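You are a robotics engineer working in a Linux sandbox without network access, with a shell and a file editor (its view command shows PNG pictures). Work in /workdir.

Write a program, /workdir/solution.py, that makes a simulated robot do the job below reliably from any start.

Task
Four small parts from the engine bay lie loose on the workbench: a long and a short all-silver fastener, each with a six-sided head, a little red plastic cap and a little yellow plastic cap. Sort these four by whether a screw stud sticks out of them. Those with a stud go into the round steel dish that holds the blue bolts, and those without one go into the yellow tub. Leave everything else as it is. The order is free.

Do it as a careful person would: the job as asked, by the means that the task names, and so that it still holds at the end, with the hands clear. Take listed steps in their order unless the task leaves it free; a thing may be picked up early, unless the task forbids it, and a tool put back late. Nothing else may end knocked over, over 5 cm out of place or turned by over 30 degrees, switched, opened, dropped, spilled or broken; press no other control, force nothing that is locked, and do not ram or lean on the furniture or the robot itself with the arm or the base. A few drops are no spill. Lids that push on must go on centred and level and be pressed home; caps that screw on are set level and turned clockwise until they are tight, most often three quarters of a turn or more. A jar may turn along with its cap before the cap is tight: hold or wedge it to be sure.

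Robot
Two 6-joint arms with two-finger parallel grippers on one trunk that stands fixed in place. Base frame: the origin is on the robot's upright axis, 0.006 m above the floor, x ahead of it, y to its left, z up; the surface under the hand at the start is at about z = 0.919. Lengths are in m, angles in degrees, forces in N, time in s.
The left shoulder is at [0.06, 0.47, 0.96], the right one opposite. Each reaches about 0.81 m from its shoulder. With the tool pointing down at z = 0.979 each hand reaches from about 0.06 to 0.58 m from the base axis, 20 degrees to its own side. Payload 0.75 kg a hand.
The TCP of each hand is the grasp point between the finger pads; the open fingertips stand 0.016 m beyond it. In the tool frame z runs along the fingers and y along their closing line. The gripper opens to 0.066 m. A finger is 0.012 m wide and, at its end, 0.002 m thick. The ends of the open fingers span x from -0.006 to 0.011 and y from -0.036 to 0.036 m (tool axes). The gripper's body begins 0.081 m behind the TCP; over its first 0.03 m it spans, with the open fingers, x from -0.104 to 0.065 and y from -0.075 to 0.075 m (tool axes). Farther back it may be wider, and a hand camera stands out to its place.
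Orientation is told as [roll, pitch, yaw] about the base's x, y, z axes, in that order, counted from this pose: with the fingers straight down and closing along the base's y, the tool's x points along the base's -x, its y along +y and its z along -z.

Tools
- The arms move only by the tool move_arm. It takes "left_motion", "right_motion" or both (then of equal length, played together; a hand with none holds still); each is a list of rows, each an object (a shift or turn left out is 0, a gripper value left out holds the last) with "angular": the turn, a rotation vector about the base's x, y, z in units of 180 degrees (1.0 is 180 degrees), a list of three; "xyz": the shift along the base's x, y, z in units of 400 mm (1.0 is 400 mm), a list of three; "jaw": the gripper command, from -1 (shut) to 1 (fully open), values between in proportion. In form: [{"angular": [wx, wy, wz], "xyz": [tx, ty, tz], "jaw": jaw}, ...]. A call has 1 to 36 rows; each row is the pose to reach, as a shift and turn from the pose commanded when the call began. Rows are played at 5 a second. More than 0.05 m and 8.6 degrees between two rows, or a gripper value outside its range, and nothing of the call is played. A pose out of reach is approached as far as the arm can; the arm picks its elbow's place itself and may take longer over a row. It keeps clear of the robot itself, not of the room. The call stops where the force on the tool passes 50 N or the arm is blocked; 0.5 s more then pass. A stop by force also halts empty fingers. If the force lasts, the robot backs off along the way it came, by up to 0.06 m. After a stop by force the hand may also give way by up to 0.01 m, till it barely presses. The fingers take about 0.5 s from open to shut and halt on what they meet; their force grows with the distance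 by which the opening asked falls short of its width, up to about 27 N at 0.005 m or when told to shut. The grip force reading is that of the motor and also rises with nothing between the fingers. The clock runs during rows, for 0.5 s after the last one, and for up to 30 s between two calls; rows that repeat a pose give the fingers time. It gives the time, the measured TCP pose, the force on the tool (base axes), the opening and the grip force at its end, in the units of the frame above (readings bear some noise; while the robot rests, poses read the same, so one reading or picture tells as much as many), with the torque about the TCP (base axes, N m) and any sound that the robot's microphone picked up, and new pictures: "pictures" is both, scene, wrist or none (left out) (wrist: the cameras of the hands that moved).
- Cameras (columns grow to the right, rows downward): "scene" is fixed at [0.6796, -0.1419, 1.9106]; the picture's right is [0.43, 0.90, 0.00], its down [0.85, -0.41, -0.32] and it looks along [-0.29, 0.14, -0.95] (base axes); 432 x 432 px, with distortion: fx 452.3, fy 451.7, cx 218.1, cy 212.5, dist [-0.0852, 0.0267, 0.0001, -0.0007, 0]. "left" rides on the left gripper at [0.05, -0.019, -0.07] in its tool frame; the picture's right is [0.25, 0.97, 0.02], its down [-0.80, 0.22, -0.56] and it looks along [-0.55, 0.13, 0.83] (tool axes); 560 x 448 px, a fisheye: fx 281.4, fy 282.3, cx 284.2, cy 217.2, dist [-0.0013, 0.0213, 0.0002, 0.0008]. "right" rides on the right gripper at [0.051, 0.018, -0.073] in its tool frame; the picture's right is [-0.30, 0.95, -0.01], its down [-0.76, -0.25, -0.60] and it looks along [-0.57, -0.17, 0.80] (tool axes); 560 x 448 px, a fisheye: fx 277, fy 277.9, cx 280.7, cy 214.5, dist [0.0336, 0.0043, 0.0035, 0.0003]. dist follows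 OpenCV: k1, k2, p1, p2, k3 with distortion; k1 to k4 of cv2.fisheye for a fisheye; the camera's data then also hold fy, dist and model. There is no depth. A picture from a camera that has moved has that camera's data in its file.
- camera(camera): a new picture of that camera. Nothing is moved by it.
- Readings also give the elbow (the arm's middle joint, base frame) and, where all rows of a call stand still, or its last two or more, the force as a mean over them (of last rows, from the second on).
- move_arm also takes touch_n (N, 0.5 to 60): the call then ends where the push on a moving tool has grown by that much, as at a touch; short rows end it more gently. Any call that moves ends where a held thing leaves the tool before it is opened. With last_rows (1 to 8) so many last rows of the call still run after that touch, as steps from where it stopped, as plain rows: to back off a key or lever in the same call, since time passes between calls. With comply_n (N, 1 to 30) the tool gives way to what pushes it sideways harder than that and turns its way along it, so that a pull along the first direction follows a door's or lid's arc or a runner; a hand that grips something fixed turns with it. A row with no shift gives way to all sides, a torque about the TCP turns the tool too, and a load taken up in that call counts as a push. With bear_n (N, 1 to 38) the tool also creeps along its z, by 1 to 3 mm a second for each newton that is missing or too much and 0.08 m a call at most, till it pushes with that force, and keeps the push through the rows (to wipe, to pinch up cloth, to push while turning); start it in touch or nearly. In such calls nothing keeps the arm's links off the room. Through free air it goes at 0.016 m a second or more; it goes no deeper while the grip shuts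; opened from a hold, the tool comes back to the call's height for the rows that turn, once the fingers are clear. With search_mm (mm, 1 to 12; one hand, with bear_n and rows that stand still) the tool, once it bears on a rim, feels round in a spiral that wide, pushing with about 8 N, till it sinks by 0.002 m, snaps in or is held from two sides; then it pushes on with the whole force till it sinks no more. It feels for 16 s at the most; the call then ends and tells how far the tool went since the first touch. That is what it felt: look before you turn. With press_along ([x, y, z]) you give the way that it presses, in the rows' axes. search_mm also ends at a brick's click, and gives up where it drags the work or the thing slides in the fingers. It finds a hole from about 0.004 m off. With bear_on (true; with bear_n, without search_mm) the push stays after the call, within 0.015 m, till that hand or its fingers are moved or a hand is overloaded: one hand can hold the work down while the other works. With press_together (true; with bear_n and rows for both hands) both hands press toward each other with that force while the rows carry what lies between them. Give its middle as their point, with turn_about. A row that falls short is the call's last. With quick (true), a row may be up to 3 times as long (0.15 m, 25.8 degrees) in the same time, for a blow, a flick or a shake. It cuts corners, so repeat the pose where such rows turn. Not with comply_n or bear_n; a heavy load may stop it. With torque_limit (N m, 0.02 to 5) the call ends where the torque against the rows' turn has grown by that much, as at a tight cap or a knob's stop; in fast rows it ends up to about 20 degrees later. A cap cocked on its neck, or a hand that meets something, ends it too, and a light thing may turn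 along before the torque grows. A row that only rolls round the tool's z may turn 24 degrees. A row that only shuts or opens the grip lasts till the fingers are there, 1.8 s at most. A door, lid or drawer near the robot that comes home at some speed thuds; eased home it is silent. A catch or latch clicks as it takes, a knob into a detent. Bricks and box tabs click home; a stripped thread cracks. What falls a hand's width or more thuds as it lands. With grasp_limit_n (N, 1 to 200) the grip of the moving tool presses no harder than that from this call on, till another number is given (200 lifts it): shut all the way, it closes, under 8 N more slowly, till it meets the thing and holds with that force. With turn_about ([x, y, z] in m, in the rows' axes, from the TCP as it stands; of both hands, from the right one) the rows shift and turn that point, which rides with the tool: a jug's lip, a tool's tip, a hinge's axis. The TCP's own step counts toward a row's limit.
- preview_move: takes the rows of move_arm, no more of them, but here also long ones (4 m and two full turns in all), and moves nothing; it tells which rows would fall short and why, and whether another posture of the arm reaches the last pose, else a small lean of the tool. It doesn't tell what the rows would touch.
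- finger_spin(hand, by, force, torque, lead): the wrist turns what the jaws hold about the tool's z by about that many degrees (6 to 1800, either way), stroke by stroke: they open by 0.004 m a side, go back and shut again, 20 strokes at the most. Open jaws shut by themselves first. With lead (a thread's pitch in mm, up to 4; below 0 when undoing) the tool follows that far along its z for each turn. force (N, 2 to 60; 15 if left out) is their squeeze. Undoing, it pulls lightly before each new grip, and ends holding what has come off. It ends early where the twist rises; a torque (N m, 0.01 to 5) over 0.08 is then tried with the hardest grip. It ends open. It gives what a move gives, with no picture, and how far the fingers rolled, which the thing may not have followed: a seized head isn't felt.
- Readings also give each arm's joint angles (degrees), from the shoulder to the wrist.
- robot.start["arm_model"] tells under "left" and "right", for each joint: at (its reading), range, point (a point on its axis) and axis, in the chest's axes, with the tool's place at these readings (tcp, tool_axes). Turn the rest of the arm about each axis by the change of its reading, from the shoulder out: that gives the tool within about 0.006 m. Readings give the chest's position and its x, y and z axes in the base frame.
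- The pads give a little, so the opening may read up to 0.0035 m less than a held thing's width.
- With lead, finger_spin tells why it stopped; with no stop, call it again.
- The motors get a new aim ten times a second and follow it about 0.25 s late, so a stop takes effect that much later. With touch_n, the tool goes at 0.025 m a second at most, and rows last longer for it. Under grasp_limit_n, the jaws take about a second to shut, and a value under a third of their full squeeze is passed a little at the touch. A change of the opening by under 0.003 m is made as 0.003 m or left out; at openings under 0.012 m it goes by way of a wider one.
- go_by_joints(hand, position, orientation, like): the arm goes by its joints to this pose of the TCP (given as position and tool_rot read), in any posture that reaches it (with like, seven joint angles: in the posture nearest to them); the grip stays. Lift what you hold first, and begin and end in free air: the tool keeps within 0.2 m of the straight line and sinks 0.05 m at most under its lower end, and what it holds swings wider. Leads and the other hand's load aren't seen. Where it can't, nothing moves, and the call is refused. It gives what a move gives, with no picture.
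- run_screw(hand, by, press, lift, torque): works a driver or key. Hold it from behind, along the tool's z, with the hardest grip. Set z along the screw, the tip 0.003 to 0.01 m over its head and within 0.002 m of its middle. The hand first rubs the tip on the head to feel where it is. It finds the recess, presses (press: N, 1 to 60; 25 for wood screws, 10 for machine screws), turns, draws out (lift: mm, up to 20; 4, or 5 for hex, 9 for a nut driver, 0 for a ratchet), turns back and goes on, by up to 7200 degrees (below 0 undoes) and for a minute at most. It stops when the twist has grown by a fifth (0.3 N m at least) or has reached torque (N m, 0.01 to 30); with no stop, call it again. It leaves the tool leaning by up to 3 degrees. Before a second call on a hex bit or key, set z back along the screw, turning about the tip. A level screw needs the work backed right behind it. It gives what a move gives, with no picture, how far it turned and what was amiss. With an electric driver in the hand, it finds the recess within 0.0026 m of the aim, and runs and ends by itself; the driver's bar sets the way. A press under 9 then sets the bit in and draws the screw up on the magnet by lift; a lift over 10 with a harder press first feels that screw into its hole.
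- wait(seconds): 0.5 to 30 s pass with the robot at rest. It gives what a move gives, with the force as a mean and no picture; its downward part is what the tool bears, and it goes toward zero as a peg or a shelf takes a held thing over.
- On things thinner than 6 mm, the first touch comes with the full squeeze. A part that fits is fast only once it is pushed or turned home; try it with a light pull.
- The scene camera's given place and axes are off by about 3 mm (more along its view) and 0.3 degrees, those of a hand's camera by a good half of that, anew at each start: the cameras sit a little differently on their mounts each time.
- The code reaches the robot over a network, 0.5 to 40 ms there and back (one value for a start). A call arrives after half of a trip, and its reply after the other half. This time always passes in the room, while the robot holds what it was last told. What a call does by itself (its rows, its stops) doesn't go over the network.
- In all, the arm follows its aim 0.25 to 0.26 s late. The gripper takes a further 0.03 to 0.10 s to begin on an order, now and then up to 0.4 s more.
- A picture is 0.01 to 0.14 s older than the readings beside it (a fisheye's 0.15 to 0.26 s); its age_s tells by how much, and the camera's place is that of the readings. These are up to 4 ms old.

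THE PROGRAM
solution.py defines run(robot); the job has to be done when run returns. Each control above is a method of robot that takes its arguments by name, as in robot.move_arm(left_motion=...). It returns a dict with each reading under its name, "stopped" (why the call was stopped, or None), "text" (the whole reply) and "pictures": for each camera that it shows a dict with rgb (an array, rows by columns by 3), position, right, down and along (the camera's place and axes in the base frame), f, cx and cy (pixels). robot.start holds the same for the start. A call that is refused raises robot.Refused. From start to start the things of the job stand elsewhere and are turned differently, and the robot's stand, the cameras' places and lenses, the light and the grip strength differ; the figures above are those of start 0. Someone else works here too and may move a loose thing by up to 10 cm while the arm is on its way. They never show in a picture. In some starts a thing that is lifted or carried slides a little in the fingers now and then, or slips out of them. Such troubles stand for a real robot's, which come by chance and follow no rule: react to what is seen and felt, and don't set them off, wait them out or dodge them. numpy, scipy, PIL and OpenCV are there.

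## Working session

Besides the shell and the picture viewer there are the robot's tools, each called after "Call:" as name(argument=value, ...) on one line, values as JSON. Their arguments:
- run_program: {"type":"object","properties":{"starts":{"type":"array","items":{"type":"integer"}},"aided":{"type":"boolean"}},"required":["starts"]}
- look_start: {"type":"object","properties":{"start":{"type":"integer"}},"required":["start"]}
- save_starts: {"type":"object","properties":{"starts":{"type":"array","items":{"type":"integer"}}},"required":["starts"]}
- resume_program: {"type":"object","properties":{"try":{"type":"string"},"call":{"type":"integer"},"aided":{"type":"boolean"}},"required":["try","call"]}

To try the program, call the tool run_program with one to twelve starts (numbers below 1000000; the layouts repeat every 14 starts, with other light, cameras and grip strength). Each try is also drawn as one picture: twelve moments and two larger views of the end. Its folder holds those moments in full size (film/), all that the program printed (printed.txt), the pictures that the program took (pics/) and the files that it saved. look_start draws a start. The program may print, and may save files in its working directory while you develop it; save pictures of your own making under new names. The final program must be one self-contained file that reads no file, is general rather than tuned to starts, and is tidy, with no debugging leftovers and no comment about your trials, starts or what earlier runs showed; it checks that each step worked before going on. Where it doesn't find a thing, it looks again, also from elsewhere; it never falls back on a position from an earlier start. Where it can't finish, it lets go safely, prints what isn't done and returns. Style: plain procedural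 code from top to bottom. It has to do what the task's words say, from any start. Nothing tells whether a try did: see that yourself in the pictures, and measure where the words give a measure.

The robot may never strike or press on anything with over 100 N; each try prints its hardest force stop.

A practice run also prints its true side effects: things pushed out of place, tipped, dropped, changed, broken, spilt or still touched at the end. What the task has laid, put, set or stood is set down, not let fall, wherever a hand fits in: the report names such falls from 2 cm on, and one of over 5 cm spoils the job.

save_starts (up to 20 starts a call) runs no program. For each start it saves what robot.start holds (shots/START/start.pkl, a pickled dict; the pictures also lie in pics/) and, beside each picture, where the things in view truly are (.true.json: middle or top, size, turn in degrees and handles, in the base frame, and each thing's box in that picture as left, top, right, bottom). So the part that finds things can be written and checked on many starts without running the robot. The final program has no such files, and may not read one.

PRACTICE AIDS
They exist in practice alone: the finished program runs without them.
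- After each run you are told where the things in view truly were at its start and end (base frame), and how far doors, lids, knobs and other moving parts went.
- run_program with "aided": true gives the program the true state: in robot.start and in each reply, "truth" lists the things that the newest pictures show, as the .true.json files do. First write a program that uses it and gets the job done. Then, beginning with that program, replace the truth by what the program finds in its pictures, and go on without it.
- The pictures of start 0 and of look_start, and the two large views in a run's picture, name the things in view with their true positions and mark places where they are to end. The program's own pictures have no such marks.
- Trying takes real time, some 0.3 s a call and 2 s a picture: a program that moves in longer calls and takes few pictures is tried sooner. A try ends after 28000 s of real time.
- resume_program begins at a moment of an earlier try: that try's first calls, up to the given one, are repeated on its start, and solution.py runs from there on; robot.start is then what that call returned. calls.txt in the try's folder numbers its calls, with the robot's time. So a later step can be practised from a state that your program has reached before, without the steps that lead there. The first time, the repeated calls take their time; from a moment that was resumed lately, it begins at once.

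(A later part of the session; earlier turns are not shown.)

Call:
run_program(starts=[28,29,30,31,32,33,34,35,36,37], aided=true)

```text
start 28: the program ran to its end; ended at 277 s after 200 calls; force stops 0; side effects: none; picture: runs/010_start28/film.png
truly, at the start (base frame, m): long flange bolt middle [0.37, 0.033, 0.926], turned 169.0 degrees; steel bolt dish middle [0.532, -0.192, 0.938], turned 70.0 degrees; flange bolt middle [0.426, -0.174, 0.924], turned -126.0 degrees; red blanking cap middle [0.508, -0.072, 0.927], turned 155.0 degrees; yellow bolt tub middle [0.449, 0.266, 0.948], turned -120.0 degrees; yellow blanking cap middle [0.401, 0.107, 0.926], turned 98.0 degrees; blue wing bolt middle [0.497, -0.181, 0.931], turned 70.0 degrees; blue wing bolt middle [0.519, -0.193, 0.931], turned 70.0 degrees; blue wing bolt middle [0.543, -0.198, 0.931], turned 70.0 degrees; blue wing bolt middle [0.564, -0.21, 0.931], turned 70.0 degrees; brake fluid test pen middle [0.619, 0.029, 0.93], turned -89.0 degrees; relay tester key middle [0.629, 0.224, 0.951], slid to -0.0 (shut 0.0, open 0.002)
truly, at the end (base frame, m): long flange bolt middle [0.529, -0.155, 0.931], turned 180.0 degrees; steel bolt dish middle [0.532, -0.192, 0.938], turned 70.0 degrees; flange bolt middle [0.527, -0.234, 0.929], turned -118.0 degrees; red blanking cap middle [0.456, 0.26, 0.932], turned 154.0 degrees; yellow bolt tub middle [0.449, 0.266, 0.948], turned -120.0 degrees; yellow blanking cap middle [0.438, 0.283, 0.931], turned 84.0 degrees; blue wing bolt middle [0.497, -0.181, 0.931], turned 70.0 degrees
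truly, parts that move: relay tester key slides from 0 (shut) to 2 (open) mm: -0 at the start, -0 to -0 on the way, -0 at the end; fuse tester key slides from 0 (shut) to 2 (open) mm: -0 at the start, -0 to -0 on the way, -0 at the end; test pen key slides from 0 (shut) to 2 (open) mm: -0 at the start, -0 to -0 on the way, -0 at the end; charger dial turns from -60 (shut) to 60 (open) degrees: -60 at the start, -60 to -60 on the way, -60 at the end
Both caps are in the tub.
Both bolts are in the dish.
calls 200 looks 32 clock 277.3 picks ++++ relays 0 stops 0

start 29: the program ran to its end; ended at 333 s after 233 calls; force stops 0; side effects: none; picture: runs/010_start29/film.png
truly, at the start (base frame, m): long flange bolt middle [0.447, -0.103, 0.818], turned 17.0 degrees; steel bolt dish middle [0.351, 0.053, 0.827], turned 66.0 degrees; flange bolt middle [0.493, -0.042, 0.816], turned 173.0 degrees; red blanking cap middle [0.365, -0.147, 0.819], turned -142.0 degrees; yellow bolt tub middle [0.491, -0.189, 0.838], turned 59.0 degrees; yellow blanking cap middle [0.366, -0.103, 0.818], turned 41.0 degrees; blue wing bolt middle [0.324, 0.063, 0.822], turned 66.0 degrees; blue wing bolt middle [0.341, 0.052, 0.822], turned 66.0 degrees; blue wing bolt middle [0.36, 0.048, 0.822], turned 66.0 degrees; blue wing bolt middle [0.376, 0.037, 0.822], turned 66.0 degrees; black charger clamp middle [0.59, -0.21, 0.82], turned -93.0 degrees; red charger clamp middle [0.597, -0.413, 0.82], turned -63.0 degrees; brake fluid test pen middle [0.59, -0.032, 0.821], turned -89.0 degrees; relay tester key middle [0.593, 0.129, 0.84], slid to -0.0 (shut 0.0, open 0.001); brass hose union middle [0.648, -0.058, 0.823], turned -94.0 degrees; red charger lead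 middle [0.673, -0.379, 0.817]
truly, at the end (base frame, m): 
truly, parts that move: relay tester key slides from 0 (shut) to 1 (open) mm: -0 at the start, -0 to -0 on the way, -0 at the end; fuse tester key slides from 0 (shut) to 1 (open) mm: -0 at the start, -0 to -0 on the way, -0 at the end; bench vice jaw slides from 0 (shut) to 75 (open) mm: 0 at the start, 0 to 0 on the way, 0 at the end; bench vice screw bar turns from 0 (shut) to 200 (open) degrees: 0 at the start, 0 to 0 on the way, 0 at the end; test pen key slides from 0 (shut) to 1 (open) mm: -0 at the start, -0 to -0 on the way, -0 at the end
Both caps are in the tub.
Both bolts are in the dish.
calls 233 looks 40 clock 333.4 picks +++++ relays 1 stops 0

start 30: the program ran to its end; ended at 270 s after 187 calls; force stops 0; side effects: none; picture: runs/010_start30/film.png
truly, at the start (base frame, m): long flange bolt middle [0.281, 0.065, 0.915], turned 63.0 degrees; steel bolt dish middle [0.334, 0.314, 0.927], turned 99.0 degrees; flange bolt middle [0.449, 0.025, 0.914], turned -33.0 degrees; red blanking cap middle [0.377, -0.039, 0.917], turned 89.0 degrees; yellow bolt tub middle [0.469, -0.264, 0.939], turned 85.0 degrees; yellow blanking cap middle [0.381, 0.13, 0.915], turned 63.0 degrees; blue wing bolt middle [0.302, 0.308, 0.92], turned 99.0 degrees; blue wing bolt middle [0.324, 0.308, 0.92], turned 99.0 degrees; blue wing bolt middle [0.345, 0.314, 0.92], turned 99.0 degrees; blue wing bolt middle [0.367, 0.314, 0.92], turned 99.0 degrees; brake fluid test pen middle [0.582, 0.071, 0.918], turned -132.0 degrees; relay tester key middle [0.652, 0.226, 0.94], slid to -0.0 (shut 0.0, open 0.002); black charger clamp middle [0.637, -0.072, 0.917], turned -124.0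 degrees; fuse tester key middle [0.618, 0.401, 0.94], slid to -0.0 (shut 0.0, open 0.002)
truly, at the end (base frame, m): long flange bolt middle [0.329, 0.279, 0.92], turned 179.0 degrees; steel bolt dish middle [0.334, 0.314, 0.927], turned 99.0 degrees; flange bolt middle [0.329, 0.346, 0.918], turned 0.0 degrees; red blanking cap middle [0.454, -0.263, 0.921], turned 12.0 degrees; yellow bolt tub middle [0.469, -0.264, 0.939], turned 85.0 degrees; yellow blanking cap middle [0.479, -0.284, 0.92], turned 121.0 degrees; blue wing bolt middle [0.302, 0.308, 0.92], turned 99.0 degrees; blue wing bolt middle [0.324, 0.308, 0.92], turned 99.0 degrees; blue wing bolt middle [0.345, 0.315, 0.92], turned 99.0 degrees; blue wing bolt middle [0.367, 0.314, 0.92], turned 99.0 degrees; bench vice screw bar middle [0.289, -0.839, 0.957], turned to 0.0 degrees (shut 0.0, open 200.0); bench vice jaw middle [0.367, -0.837, 0.982], slid to 0.0 (shut 0.0, open 0.084); fuse tester key middle [0.618, 0.401, 0.94], slid to -0.0 (shut 0.0, open 0.002)
truly, parts that move: relay tester key slides from 0 (shut) to 2 (open) mm: -0 at the start, -0 to -0 on the way, -0 at the end; fuse tester key slides from 0 (shut) to 2 (open) mm: -0 at the start, -0 to -0 on the way, -0 at the end; bench vice screw bar turns from 0 (shut) to 200 (open) degrees: 0 at the start, 0 to 0 on the way, 0 at the end; bench vice jaw slides from 0 (shut) to 84 (open) mm: 0 at the start, 0 to 0 on the way, 0 at the end; charger dial turns from -60 (shut) to 60 (open) degrees: -60 at the start, -60 to -60 on the way, -60 at the end; test pen key slides from 0 (shut) to 2 (open) mm: -0 at the start, -0 to -0 on the way, -0 at the end
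Both caps are in the tub.
Both bolts are in the dish.
calls 187 looks 31 clock 270.0 picks ++++ relays 0 stops 0

start 31: the program ran to its end; ended at 1494 s after 938 calls; force stops 14, the hardest at 69 N; side effects: bolt dish was pushed out of place; picture: runs/010_start31/film.png
truly, at the start (base frame, m): long flange bolt middle [0.355, 0.077, 0.839], turned -96.0 degrees; steel bolt dish middle [0.332, 0.237, 0.849], turned 105.0 degrees; flange bolt middle [0.457, -0.028, 0.838], turned -67.0 degrees; red blanking cap middle [0.396, -0.088, 0.841], turned -144.0 degrees; yellow bolt tub middle [0.406, -0.194, 0.862], turned 38.0 degrees; yellow blanking cap middle [0.473, 0.082, 0.84], turned -88.0 degrees; blue wing bolt middle [0.299, 0.227, 0.843], turned 105.0 degrees; blue wing bolt middle [0.323, 0.228, 0.843], turned 105.0 degrees; blue wing bolt middle [0.344, 0.239, 0.843], turned 105.0 degrees; blue wing bolt middle [0.367, 0.24, 0.843], turned 105.0 degrees; brake fluid test pen middle [0.603, 0.02, 0.843], turned -111.0 degrees; relay tester key middle [0.637, 0.219, 0.862], slid to -0.0 (shut 0.0, open 0.001)
truly, at the end (base frame, m): long flange bolt middle [0.488, 0.153, 0.843], turned -10.0 degrees; steel bolt dish middle [0.466, 0.127, 0.849], turned 111.0 degrees; flange bolt middle [0.437, 0.118, 0.842], turned -46.0 degrees; red blanking cap middle [0.389, -0.188, 0.845], turned 145.0 degrees; yellow bolt tub middle [0.407, -0.194, 0.862], turned 39.0 degrees; yellow blanking cap middle [0.416, -0.206, 0.846], turned 15.0 degrees; bench vice jaw middle [0.349, -0.808, 0.901], slid to 0.0 (shut 0.0, open 0.078); bench vice screw bar middle [0.277, -0.813, 0.878], turned to 0.0 degrees (shut 0.0, open 200.0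); fifteen amp spare fuse holder middle [0.556, 0.454, 0.839], turned -103.0 degrees; new air filter middle [0.544, 0.623, 0.862], turned -73.0 degrees; fuse tester key middle [0.608, 0.358, 0.862], slid to -0.0 (shut 0.0, open 0.001)
truly, parts that move: relay tester key slides from 0 (shut) to 1 (open) mm: -0 at the start, -0 to -0 on the way, -0 at the end; fuse tester key slides from 0 (shut) to 1 (open) mm: -0 at the start, -0 to -0 on the way, -0 at the end; bench vice jaw slides from 0 (shut) to 78 (open) mm: 0 at the start, 0 to 0 on the way, 0 at the end; bench vice screw bar turns from 0 (shut) to 200 (open) degrees: 0 at the start, 0 to 0 on the way, 0 at the end; left workbench drawer slides from 0 (shut) to 551 (open) mm: 0 at the start, 0 to 0 on the way, 0 at the end; middle workbench drawer slides from 0 (shut) to 551 (open) mm: 0 at the start, 0 to 0 on the way, 0 at the end; test pen key slides from 0 (shut) to 1 (open) mm: -0 at the start, -0 to -0 on the way, -0 at the end; bath start key slides from 0 (shut) to 1 (open) mm: -0 at the start, -0 to -0 on the way, -0 at the end
Both caps are in the tub.
Not done: 1 of the 2 bolts not seen to arrive in the dish.
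calls 938 looks 228 clock 1494.2 picks +++----++ relays 1 stops 363

start 32: the program ran to its end; ended at 439 s after 356 calls; force stops 0; side effects: none; picture: runs/010_start32/film.png
truly, at the start (base frame, m): long flange bolt middle [0.399, 0.052, 0.94], turned 178.0 degrees; steel bolt dish middle [0.536, 0.091, 0.951], turned 119.0 degrees; flange bolt middle [0.519, -0.1, 0.938], turned 138.0 degrees; red blanking cap middle [0.396, -0.259, 0.942], turned 172.0 degrees; yellow bolt tub middle [0.49, -0.263, 0.961], turned -23.0 degrees; yellow blanking cap middle [0.611, -0.049, 0.941], turned 55.0 degrees; blue wing bolt middle [0.504, 0.071, 0.945], turned 119.0 degrees; blue wing bolt middle [0.528, 0.079, 0.945], turned 119.0 degrees
truly, at the end (base frame, m): long flange bolt middle [0.504, 0.118, 0.945], turned -165.0 degrees; steel bolt dish middle [0.536, 0.091, 0.951], turned 119.0 degrees; flange bolt middle [0.552, 0.13, 0.943], turned -5.0 degrees; red blanking cap middle [0.503, -0.256, 0.946], turned 174.0 degrees; yellow bolt tub middle [0.49, -0.263, 0.961], turned -23.0 degrees; yellow blanking cap middle [0.483, -0.27, 0.947], turned 100.0 degrees
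truly, parts that move: relay tester key slides from 0 (shut) to 2 (open) mm: -0 at the start, -0 to -0 on the way, -0 at the end; fuse tester key slides from 0 (shut) to 2 (open) mm: -0 at the start, -0 to -0 on the way, -0 at the end; middle workbench drawer slides from 0 (shut) to 607 (open) mm: 0 at the start, 0 to 0 on the way, 0 at the end; test pen key slides from 0 (shut) to 2 (open) mm: -0 at the start, -0 to -0 on the way, -0 at the end
Both caps are in the tub.
Both bolts are in the dish.
calls 356 looks 49 clock 439.3 picks +++++++ relays 3 stops 0

start 33: the program ran to its end; ended at 693 s after 430 calls; force stops 0; side effects: none; picture: runs/010_start33/film.png
truly, at the start (base frame, m): long flange bolt middle [0.509, -0.042, 0.922], turned 59.0 degrees; steel bolt dish middle [0.527, 0.133, 0.933], turned 119.0 degrees; flange bolt middle [0.644, -0.184, 0.92], turned 8.0 degrees; red blanking cap middle [0.338, -0.191, 0.923], turned 165.0 degrees; yellow bolt tub middle [0.542, -0.248, 0.943], turned 170.0 degrees; yellow blanking cap middle [0.375, -0.093, 0.922], turned 41.0 degrees; blue wing bolt middle [0.495, 0.114, 0.926], turned 119.0 degrees; blue wing bolt middle [0.519, 0.122, 0.926], turned 119.0 degrees; blue wing bolt middle [0.539, 0.138, 0.926], turned 119.0 degrees; blue wing bolt middle [0.562, 0.146, 0.926], turned 119.0 degrees; brake fluid test pen middle [0.635, -0.07, 0.925], turned -55.0 degrees
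truly, at the end (base frame, m): long flange bolt middle [0.49, 0.153, 0.926], turned -134.0 degrees; steel bolt dish middle [0.527, 0.133, 0.933], turned 119.0 degrees; flange bolt middle [0.524, 0.177, 0.924], turned 151.0 degrees; red blanking cap middle [0.56, -0.254, 0.927], turned 98.0 degrees; yellow bolt tub middle [0.542, -0.248, 0.943], turned 170.0 degrees; yellow blanking cap middle [0.532, -0.233, 0.926], turned -61.0 degrees
truly, parts that move: fuse tester key slides from 0 (shut) to 2 (open) mm: -0 at the start, -0 to -0 on the way, -0 at the end; relay tester key slides from 0 (shut) to 2 (open) mm: -0 at the start, -0 to -0 on the way, -0 at the end; test pen key slides from 0 (shut) to 2 (open) mm: -0 at the start, -0 to -0 on the way, -0 at the end; middle workbench drawer slides from 0 (shut) to 602 (open) mm: 0 at the start, 0 to 0 on the way, 0 at the end; bath start key slides from 0 (shut) to 2 (open) mm: -0 at the start, -0 to -0 on the way, -0 at the end; charger dial turns from -60 (shut) to 60 (open) degrees: -60 at the start, -60 to -60 on the way, -60 at the end
Both caps are in the tub.
Both bolts are in the dish.
calls 430 looks 83 clock 692.4 picks ++++++ relays 2 stops 0

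start 34: the program ran to its end; ended at 257 s after 198 calls; force stops 0; side effects: none; picture: runs/010_start34/film.png
truly, at the start (base frame, m): long flange bolt middle [0.522, -0.315, 0.93], turned -26.0 degrees; steel bolt dish middle [0.459, -0.1, 0.941], turned 151.0 degrees; flange bolt middle [0.667, -0.336, 0.928], turned -67.0 degrees; red blanking cap middle [0.394, -0.261, 0.931], turned 95.0 degrees; yellow bolt tub middle [0.473, -0.494, 0.951], turned 55.0 degrees; yellow blanking cap middle [0.613, -0.317, 0.93], turned -3.0 degrees; blue wing bolt middle [0.443, -0.133, 0.934], turned 151.0 degrees; blue wing bolt middle [0.458, -0.114, 0.934], turned 151.0 degrees; blue wing bolt middle [0.466, -0.09, 0.934], turned 151.0 degrees; new air filter middle [0.672, 0.461, 0.955], turned -85.0 degrees; blue wing bolt middle [0.482, -0.071, 0.934], turned 151.0 degrees
truly, at the end (base frame, m): long flange bolt middle [0.431, -0.08, 0.934], turned 48.0 degrees; steel bolt dish middle [0.457, -0.099, 0.941], turned 151.0 degrees; flange bolt middle [0.492, -0.116, 0.932], turned -31.0 degrees; red blanking cap middle [0.464, -0.508, 0.938], turned -51.0 degrees; yellow bolt tub middle [0.48, -0.501, 0.951], turned 52.0 degrees; yellow blanking cap middle [0.489, -0.507, 0.934], turned -52.0 degrees
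truly, parts that move: middle workbench drawer slides from 0 (shut) to 610 (open) mm: 0 at the start, 0 to 0 on the way, 0 at the end; relay tester key slides from 0 (shut) to 2 (open) mm: -0 at the start, -0 to -0 on the way, -0 at the end; fuse tester key slides from 0 (shut) to 2 (open) mm: -0 at the start, -0 to -0 on the way, -0 at the end; test pen key slides from 0 (shut) to 2 (open) mm: -0 at the start, -0 to -0 on the way, -0 at the end; charger dial turns from -60 (shut) to 60 (open) degrees: -60 at the start, -60 to -60 on the way, -60 at the end; bath start key slides from 0 (shut) to 2 (open) mm: -0 at the start, -0 to -0 on the way, -0 at the end
Both caps are in the tub.
Both bolts are in the dish.
calls 198 looks 31 clock 256.6 picks ++++ relays 0 stops 0

start 35: the program ran to its end; ended at 263 s after 183 calls; force stops 0; side effects: none; picture: runs/010_start35/film.png
truly, at the start (base frame, m): long flange bolt middle [0.461, -0.079, 0.821], turned -27.0 degrees; steel bolt dish middle [0.37, 0.09, 0.83], turned 172.0 degrees; flange bolt middle [0.347, -0.055, 0.819], turned 4.0 degrees; red blanking cap middle [0.278, -0.082, 0.822], turned 64.0 degrees; yellow bolt tub middle [0.421, -0.145, 0.841], turned 23.0 degrees; yellow blanking cap middle [0.523, -0.014, 0.821], turned 100.0 degrees; blue wing bolt middle [0.379, 0.121, 0.825], turned 172.0 degrees; blue wing bolt middle [0.373, 0.1, 0.825], turned 172.0 degrees; blue wing bolt middle [0.374, 0.079, 0.825], turned 172.0 degrees; blue wing bolt middle [0.367, 0.058, 0.825], turned 172.0 degrees; relay tester key middle [0.529, 0.191, 0.844], slid to -0.0 (shut 0.0, open 0.001); brake fluid test pen middle [0.534, 0.058, 0.824], turned -134.0 degrees; black charger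 clamp middle [0.584, -0.164, 0.823], turned -92.0 degrees; relay tester middle [0.559, 0.191, 0.833], turned -90.0 degrees; test pen key middle [0.575, 0.1, 0.834], slid to -0.0 (shut 0.0, open 0.001); red charger clamp middle [0.568, -0.339, 0.823], turned -63.0 degrees
truly, at the end (base frame, m): long flange bolt middle [0.346, 0.1, 0.825], turned 35.0 degrees; steel bolt dish middle [0.37, 0.09, 0.83], turned 172.0 degrees; flange bolt middle [0.347, 0.084, 0.823], turned 41.0 degrees; red blanking cap middle [0.409, -0.165, 0.826], turned 64.0 degrees; yellow bolt tub middle [0.421, -0.145, 0.841], turned 23.0 degrees; yellow blanking cap middle [0.42, -0.141, 0.827], turned 170.0 degrees; bench vice jaw middle [0.204, -0.789, 0.882], slid to 0.0 (shut 0.0, open 0.076); bench vice screw bar middle [0.132, -0.786, 0.859], turned to 0.0 degrees (shut 0.0, open 200.0); car battery middle [0.585, -0.575, 0.92], turned -142.0 degrees; red charger clamp middle [0.568, -0.339, 0.823], turned -63.0 degrees; blue wing bolt middle [0.379, 0.121, 0.825], turned 172.0 degrees
truly, parts that move: relay tester key slides from 0 (shut) to 1 (open) mm: -0 at the start, -0 to -0 on the way, -0 at the end; test pen key slides from 0 (shut) to 1 (open) mm: -0 at the start, -0 to -0 on the way, -0 at the end; bench vice jaw slides from 0 (shut) to 76 (open) mm: 0 at the start, 0 to 0 on the way, 0 at the end; fuse tester key slides from 0 (shut) to 1 (open) mm: -0 at the start, -0 to -0 on the way, -0 at the end; bench vice screw bar turns from 0 (shut) to 200 (open) degrees: 0 at the start, 0 to 0 on the way, 0 at the end
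Both caps are in the tub.
Both bolts are in the dish.
calls 183 looks 31 clock 263.4 picks ++++ relays 0 stops 0

start 36: the program ran to its end; ended at 914 s after 784 calls; force stops 0; side effects: none; picture: runs/010_start36/film.png
truly, at the start (base frame, m): long flange bolt middle [0.465, -0.117, 0.937], turned 15.0 degrees; steel bolt dish middle [0.552, 0.048, 0.947], turned -141.0 degrees; flange bolt middle [0.704, -0.199, 0.935], turned 21.0 degrees; red blanking cap middle [0.474, -0.272, 0.938], turned -23.0 degrees; yellow bolt tub middle [0.609, -0.437, 0.957], turned -69.0 degrees; yellow blanking cap middle [0.553, -0.259, 0.937], turned 110.0 degrees; new air filter middle [0.685, 0.46, 0.962], turned -85.0 degrees
truly, at the end (base frame, m): long flange bolt middle [0.414, -0.005, 0.937], turned 59.0 degrees; steel bolt dish middle [0.552, 0.048, 0.947], turned -141.0 degrees; flange bolt middle [0.704, -0.199, 0.935], turned 21.0 degrees; red blanking cap middle [0.636, -0.513, 0.942], turned -84.0 degrees; yellow bolt tub middle [0.624, -0.504, 0.957], turned -68.0 degrees
truly, parts that move: relay tester key slides from 0 (shut) to 2 (open) mm: -0 at the start, -0 to -0 on the way, -0 at the end; fuse tester key slides from 0 (shut) to 2 (open) mm: -0 at the start, -0 to -0 on the way, -0 at the end; middle workbench drawer slides from 0 (shut) to 610 (open) mm: 0 at the start, 0 to 0 on the way, 0 at the end; charger dial turns from -60 (shut) to 60 (open) degrees: -60 at the start, -60 to -60 on the way, -60 at the end; left workbench drawer slides from 0 (shut) to 610 (open) mm: 0 at the start, 0 to 0 on the way, 0 at the end
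Both caps are in the tub.
Not done: 2 of the 2 bolts not seen to arrive in the dish.
calls 784 looks 112 clock 913.8 picks ++++++++++++++++++ relays 16 stops 0

start 37: the program ran to its end; ended at 332 s after 223 calls; force stops 0; side effects: none; picture: runs/010_start37/film.png
truly, at the start (base frame, m): long flange bolt middle [0.356, 0.032, 0.815], turned 48.0 degrees; steel bolt dish middle [0.357, 0.253, 0.825], turned -133.0 degrees; flange bolt middle [0.369, -0.136, 0.814], turned 45.0 degrees; red blanking cap middle [0.289, -0.046, 0.816], turned -14.0 degrees; yellow bolt tub middle [0.314, -0.204, 0.836], turned 55.0 degrees; yellow blanking cap middle [0.419, -0.072, 0.815], turned 37.0 degrees; brake fluid test pen middle [0.46, 0.043, 0.818], turned -100.0 degrees; blue wing bolt middle [0.38, 0.233, 0.819], turned -133.0 degrees; blue wing bolt middle [0.368, 0.25, 0.819], turned -133.0 degrees; blue wing bolt middle [0.35, 0.261, 0.819], turned -133.0 degrees; blue wing bolt middle [0.338, 0.278, 0.819], turned -133.0 degrees; black charger clamp middle [0.54, -0.155, 0.817], turned -89.0 degrees; red charger clamp middle [0.527, -0.292, 0.817], turned -123.0 degrees; relay tester key middle [0.548, 0.205, 0.837], slid to -0.0 (shut 0.0, open 0.001); brass hose union middle [0.58, 0.019, 0.82], turned -89.0 degrees; relay tester middle [0.578, 0.206, 0.828], turned -89.0 degrees
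truly, at the end (base frame, m): long flange bolt middle [0.367, 0.284, 0.819], turned 164.0 degrees; steel bolt dish middle [0.357, 0.253, 0.825], turned -133.0 degrees; flange bolt middle [0.333, 0.236, 0.818], turned 34.0 degrees; red blanking cap middle [0.305, -0.215, 0.82], turned -7.0 degrees; yellow bolt tub middle [0.314, -0.204, 0.836], turned 55.0 degrees; yellow blanking cap middle [0.338, -0.199, 0.822], turned -33.0 degrees; blue wing bolt middle [0.338, 0.278, 0.819], turned -133.0 degrees; new blue fifteen amp fuse middle [0.471, 0.485, 0.824], turned -112.0 degrees; blue wing bolt middle [0.35, 0.261, 0.819], turned -133.0 degrees; fifteen amp spare fuse holder middle [0.471, 0.485, 0.815], turned -112.0 degrees; blue wing bolt middle [0.368, 0.25, 0.819], turned -133.0 degrees; fuse tester key middle [0.476, 0.344, 0.837], slid to -0.0 (shut 0.0, open 0.001); bench vice jaw middle [0.204, -0.781, 0.875], slid to 0.0 (shut 0.0, open 0.075); blue wing bolt middle [0.38, 0.233, 0.819], turned -133.0 degrees; fuse tester middle [0.502, 0.358, 0.828], turned -61.0 degrees; bench vice screw bar middle [0.134, -0.782, 0.853], turned to 0.0 degrees (shut 0.0, open 200.0)
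truly, parts that move: relay tester key slides from 0 (shut) to 1 (open) mm: -0 at the start, -0 to -0 on the way, -0 at the end; fuse tester key slides from 0 (shut) to 1 (open) mm: -0 at the start, -0 to -0 on the way, -0 at the end; bench vice jaw slides from 0 (shut) to 75 (open) mm: 0 at the start, 0 to 0 on the way, 0 at the end; bench vice screw bar turns from 0 (shut) to 200 (open) degrees: 0 at the start, 0 to 0 on the way, 0 at the end; middle workbench drawer slides from 0 (shut) to 527 (open) mm: 0 at the start, 0 to 0 on the way, 0 at the end; left workbench drawer slides from 0 (shut) to 527 (open) mm: 0 at the start, 0 to 0 on the way, 0 at the end; bath start key slides from 0 (shut) to 1 (open) mm: -0 at the start, -0 to -0 on the way, -0 at the end; test pen key slides from 0 (shut) to 1 (open) mm: -0 at the start, -0 to -0 on the way, -0 at the end
Both caps are in the tub.
Both bolts are in the dish.
calls 223 looks 38 clock 331.8 picks +++++ relays 1 stops 0
```

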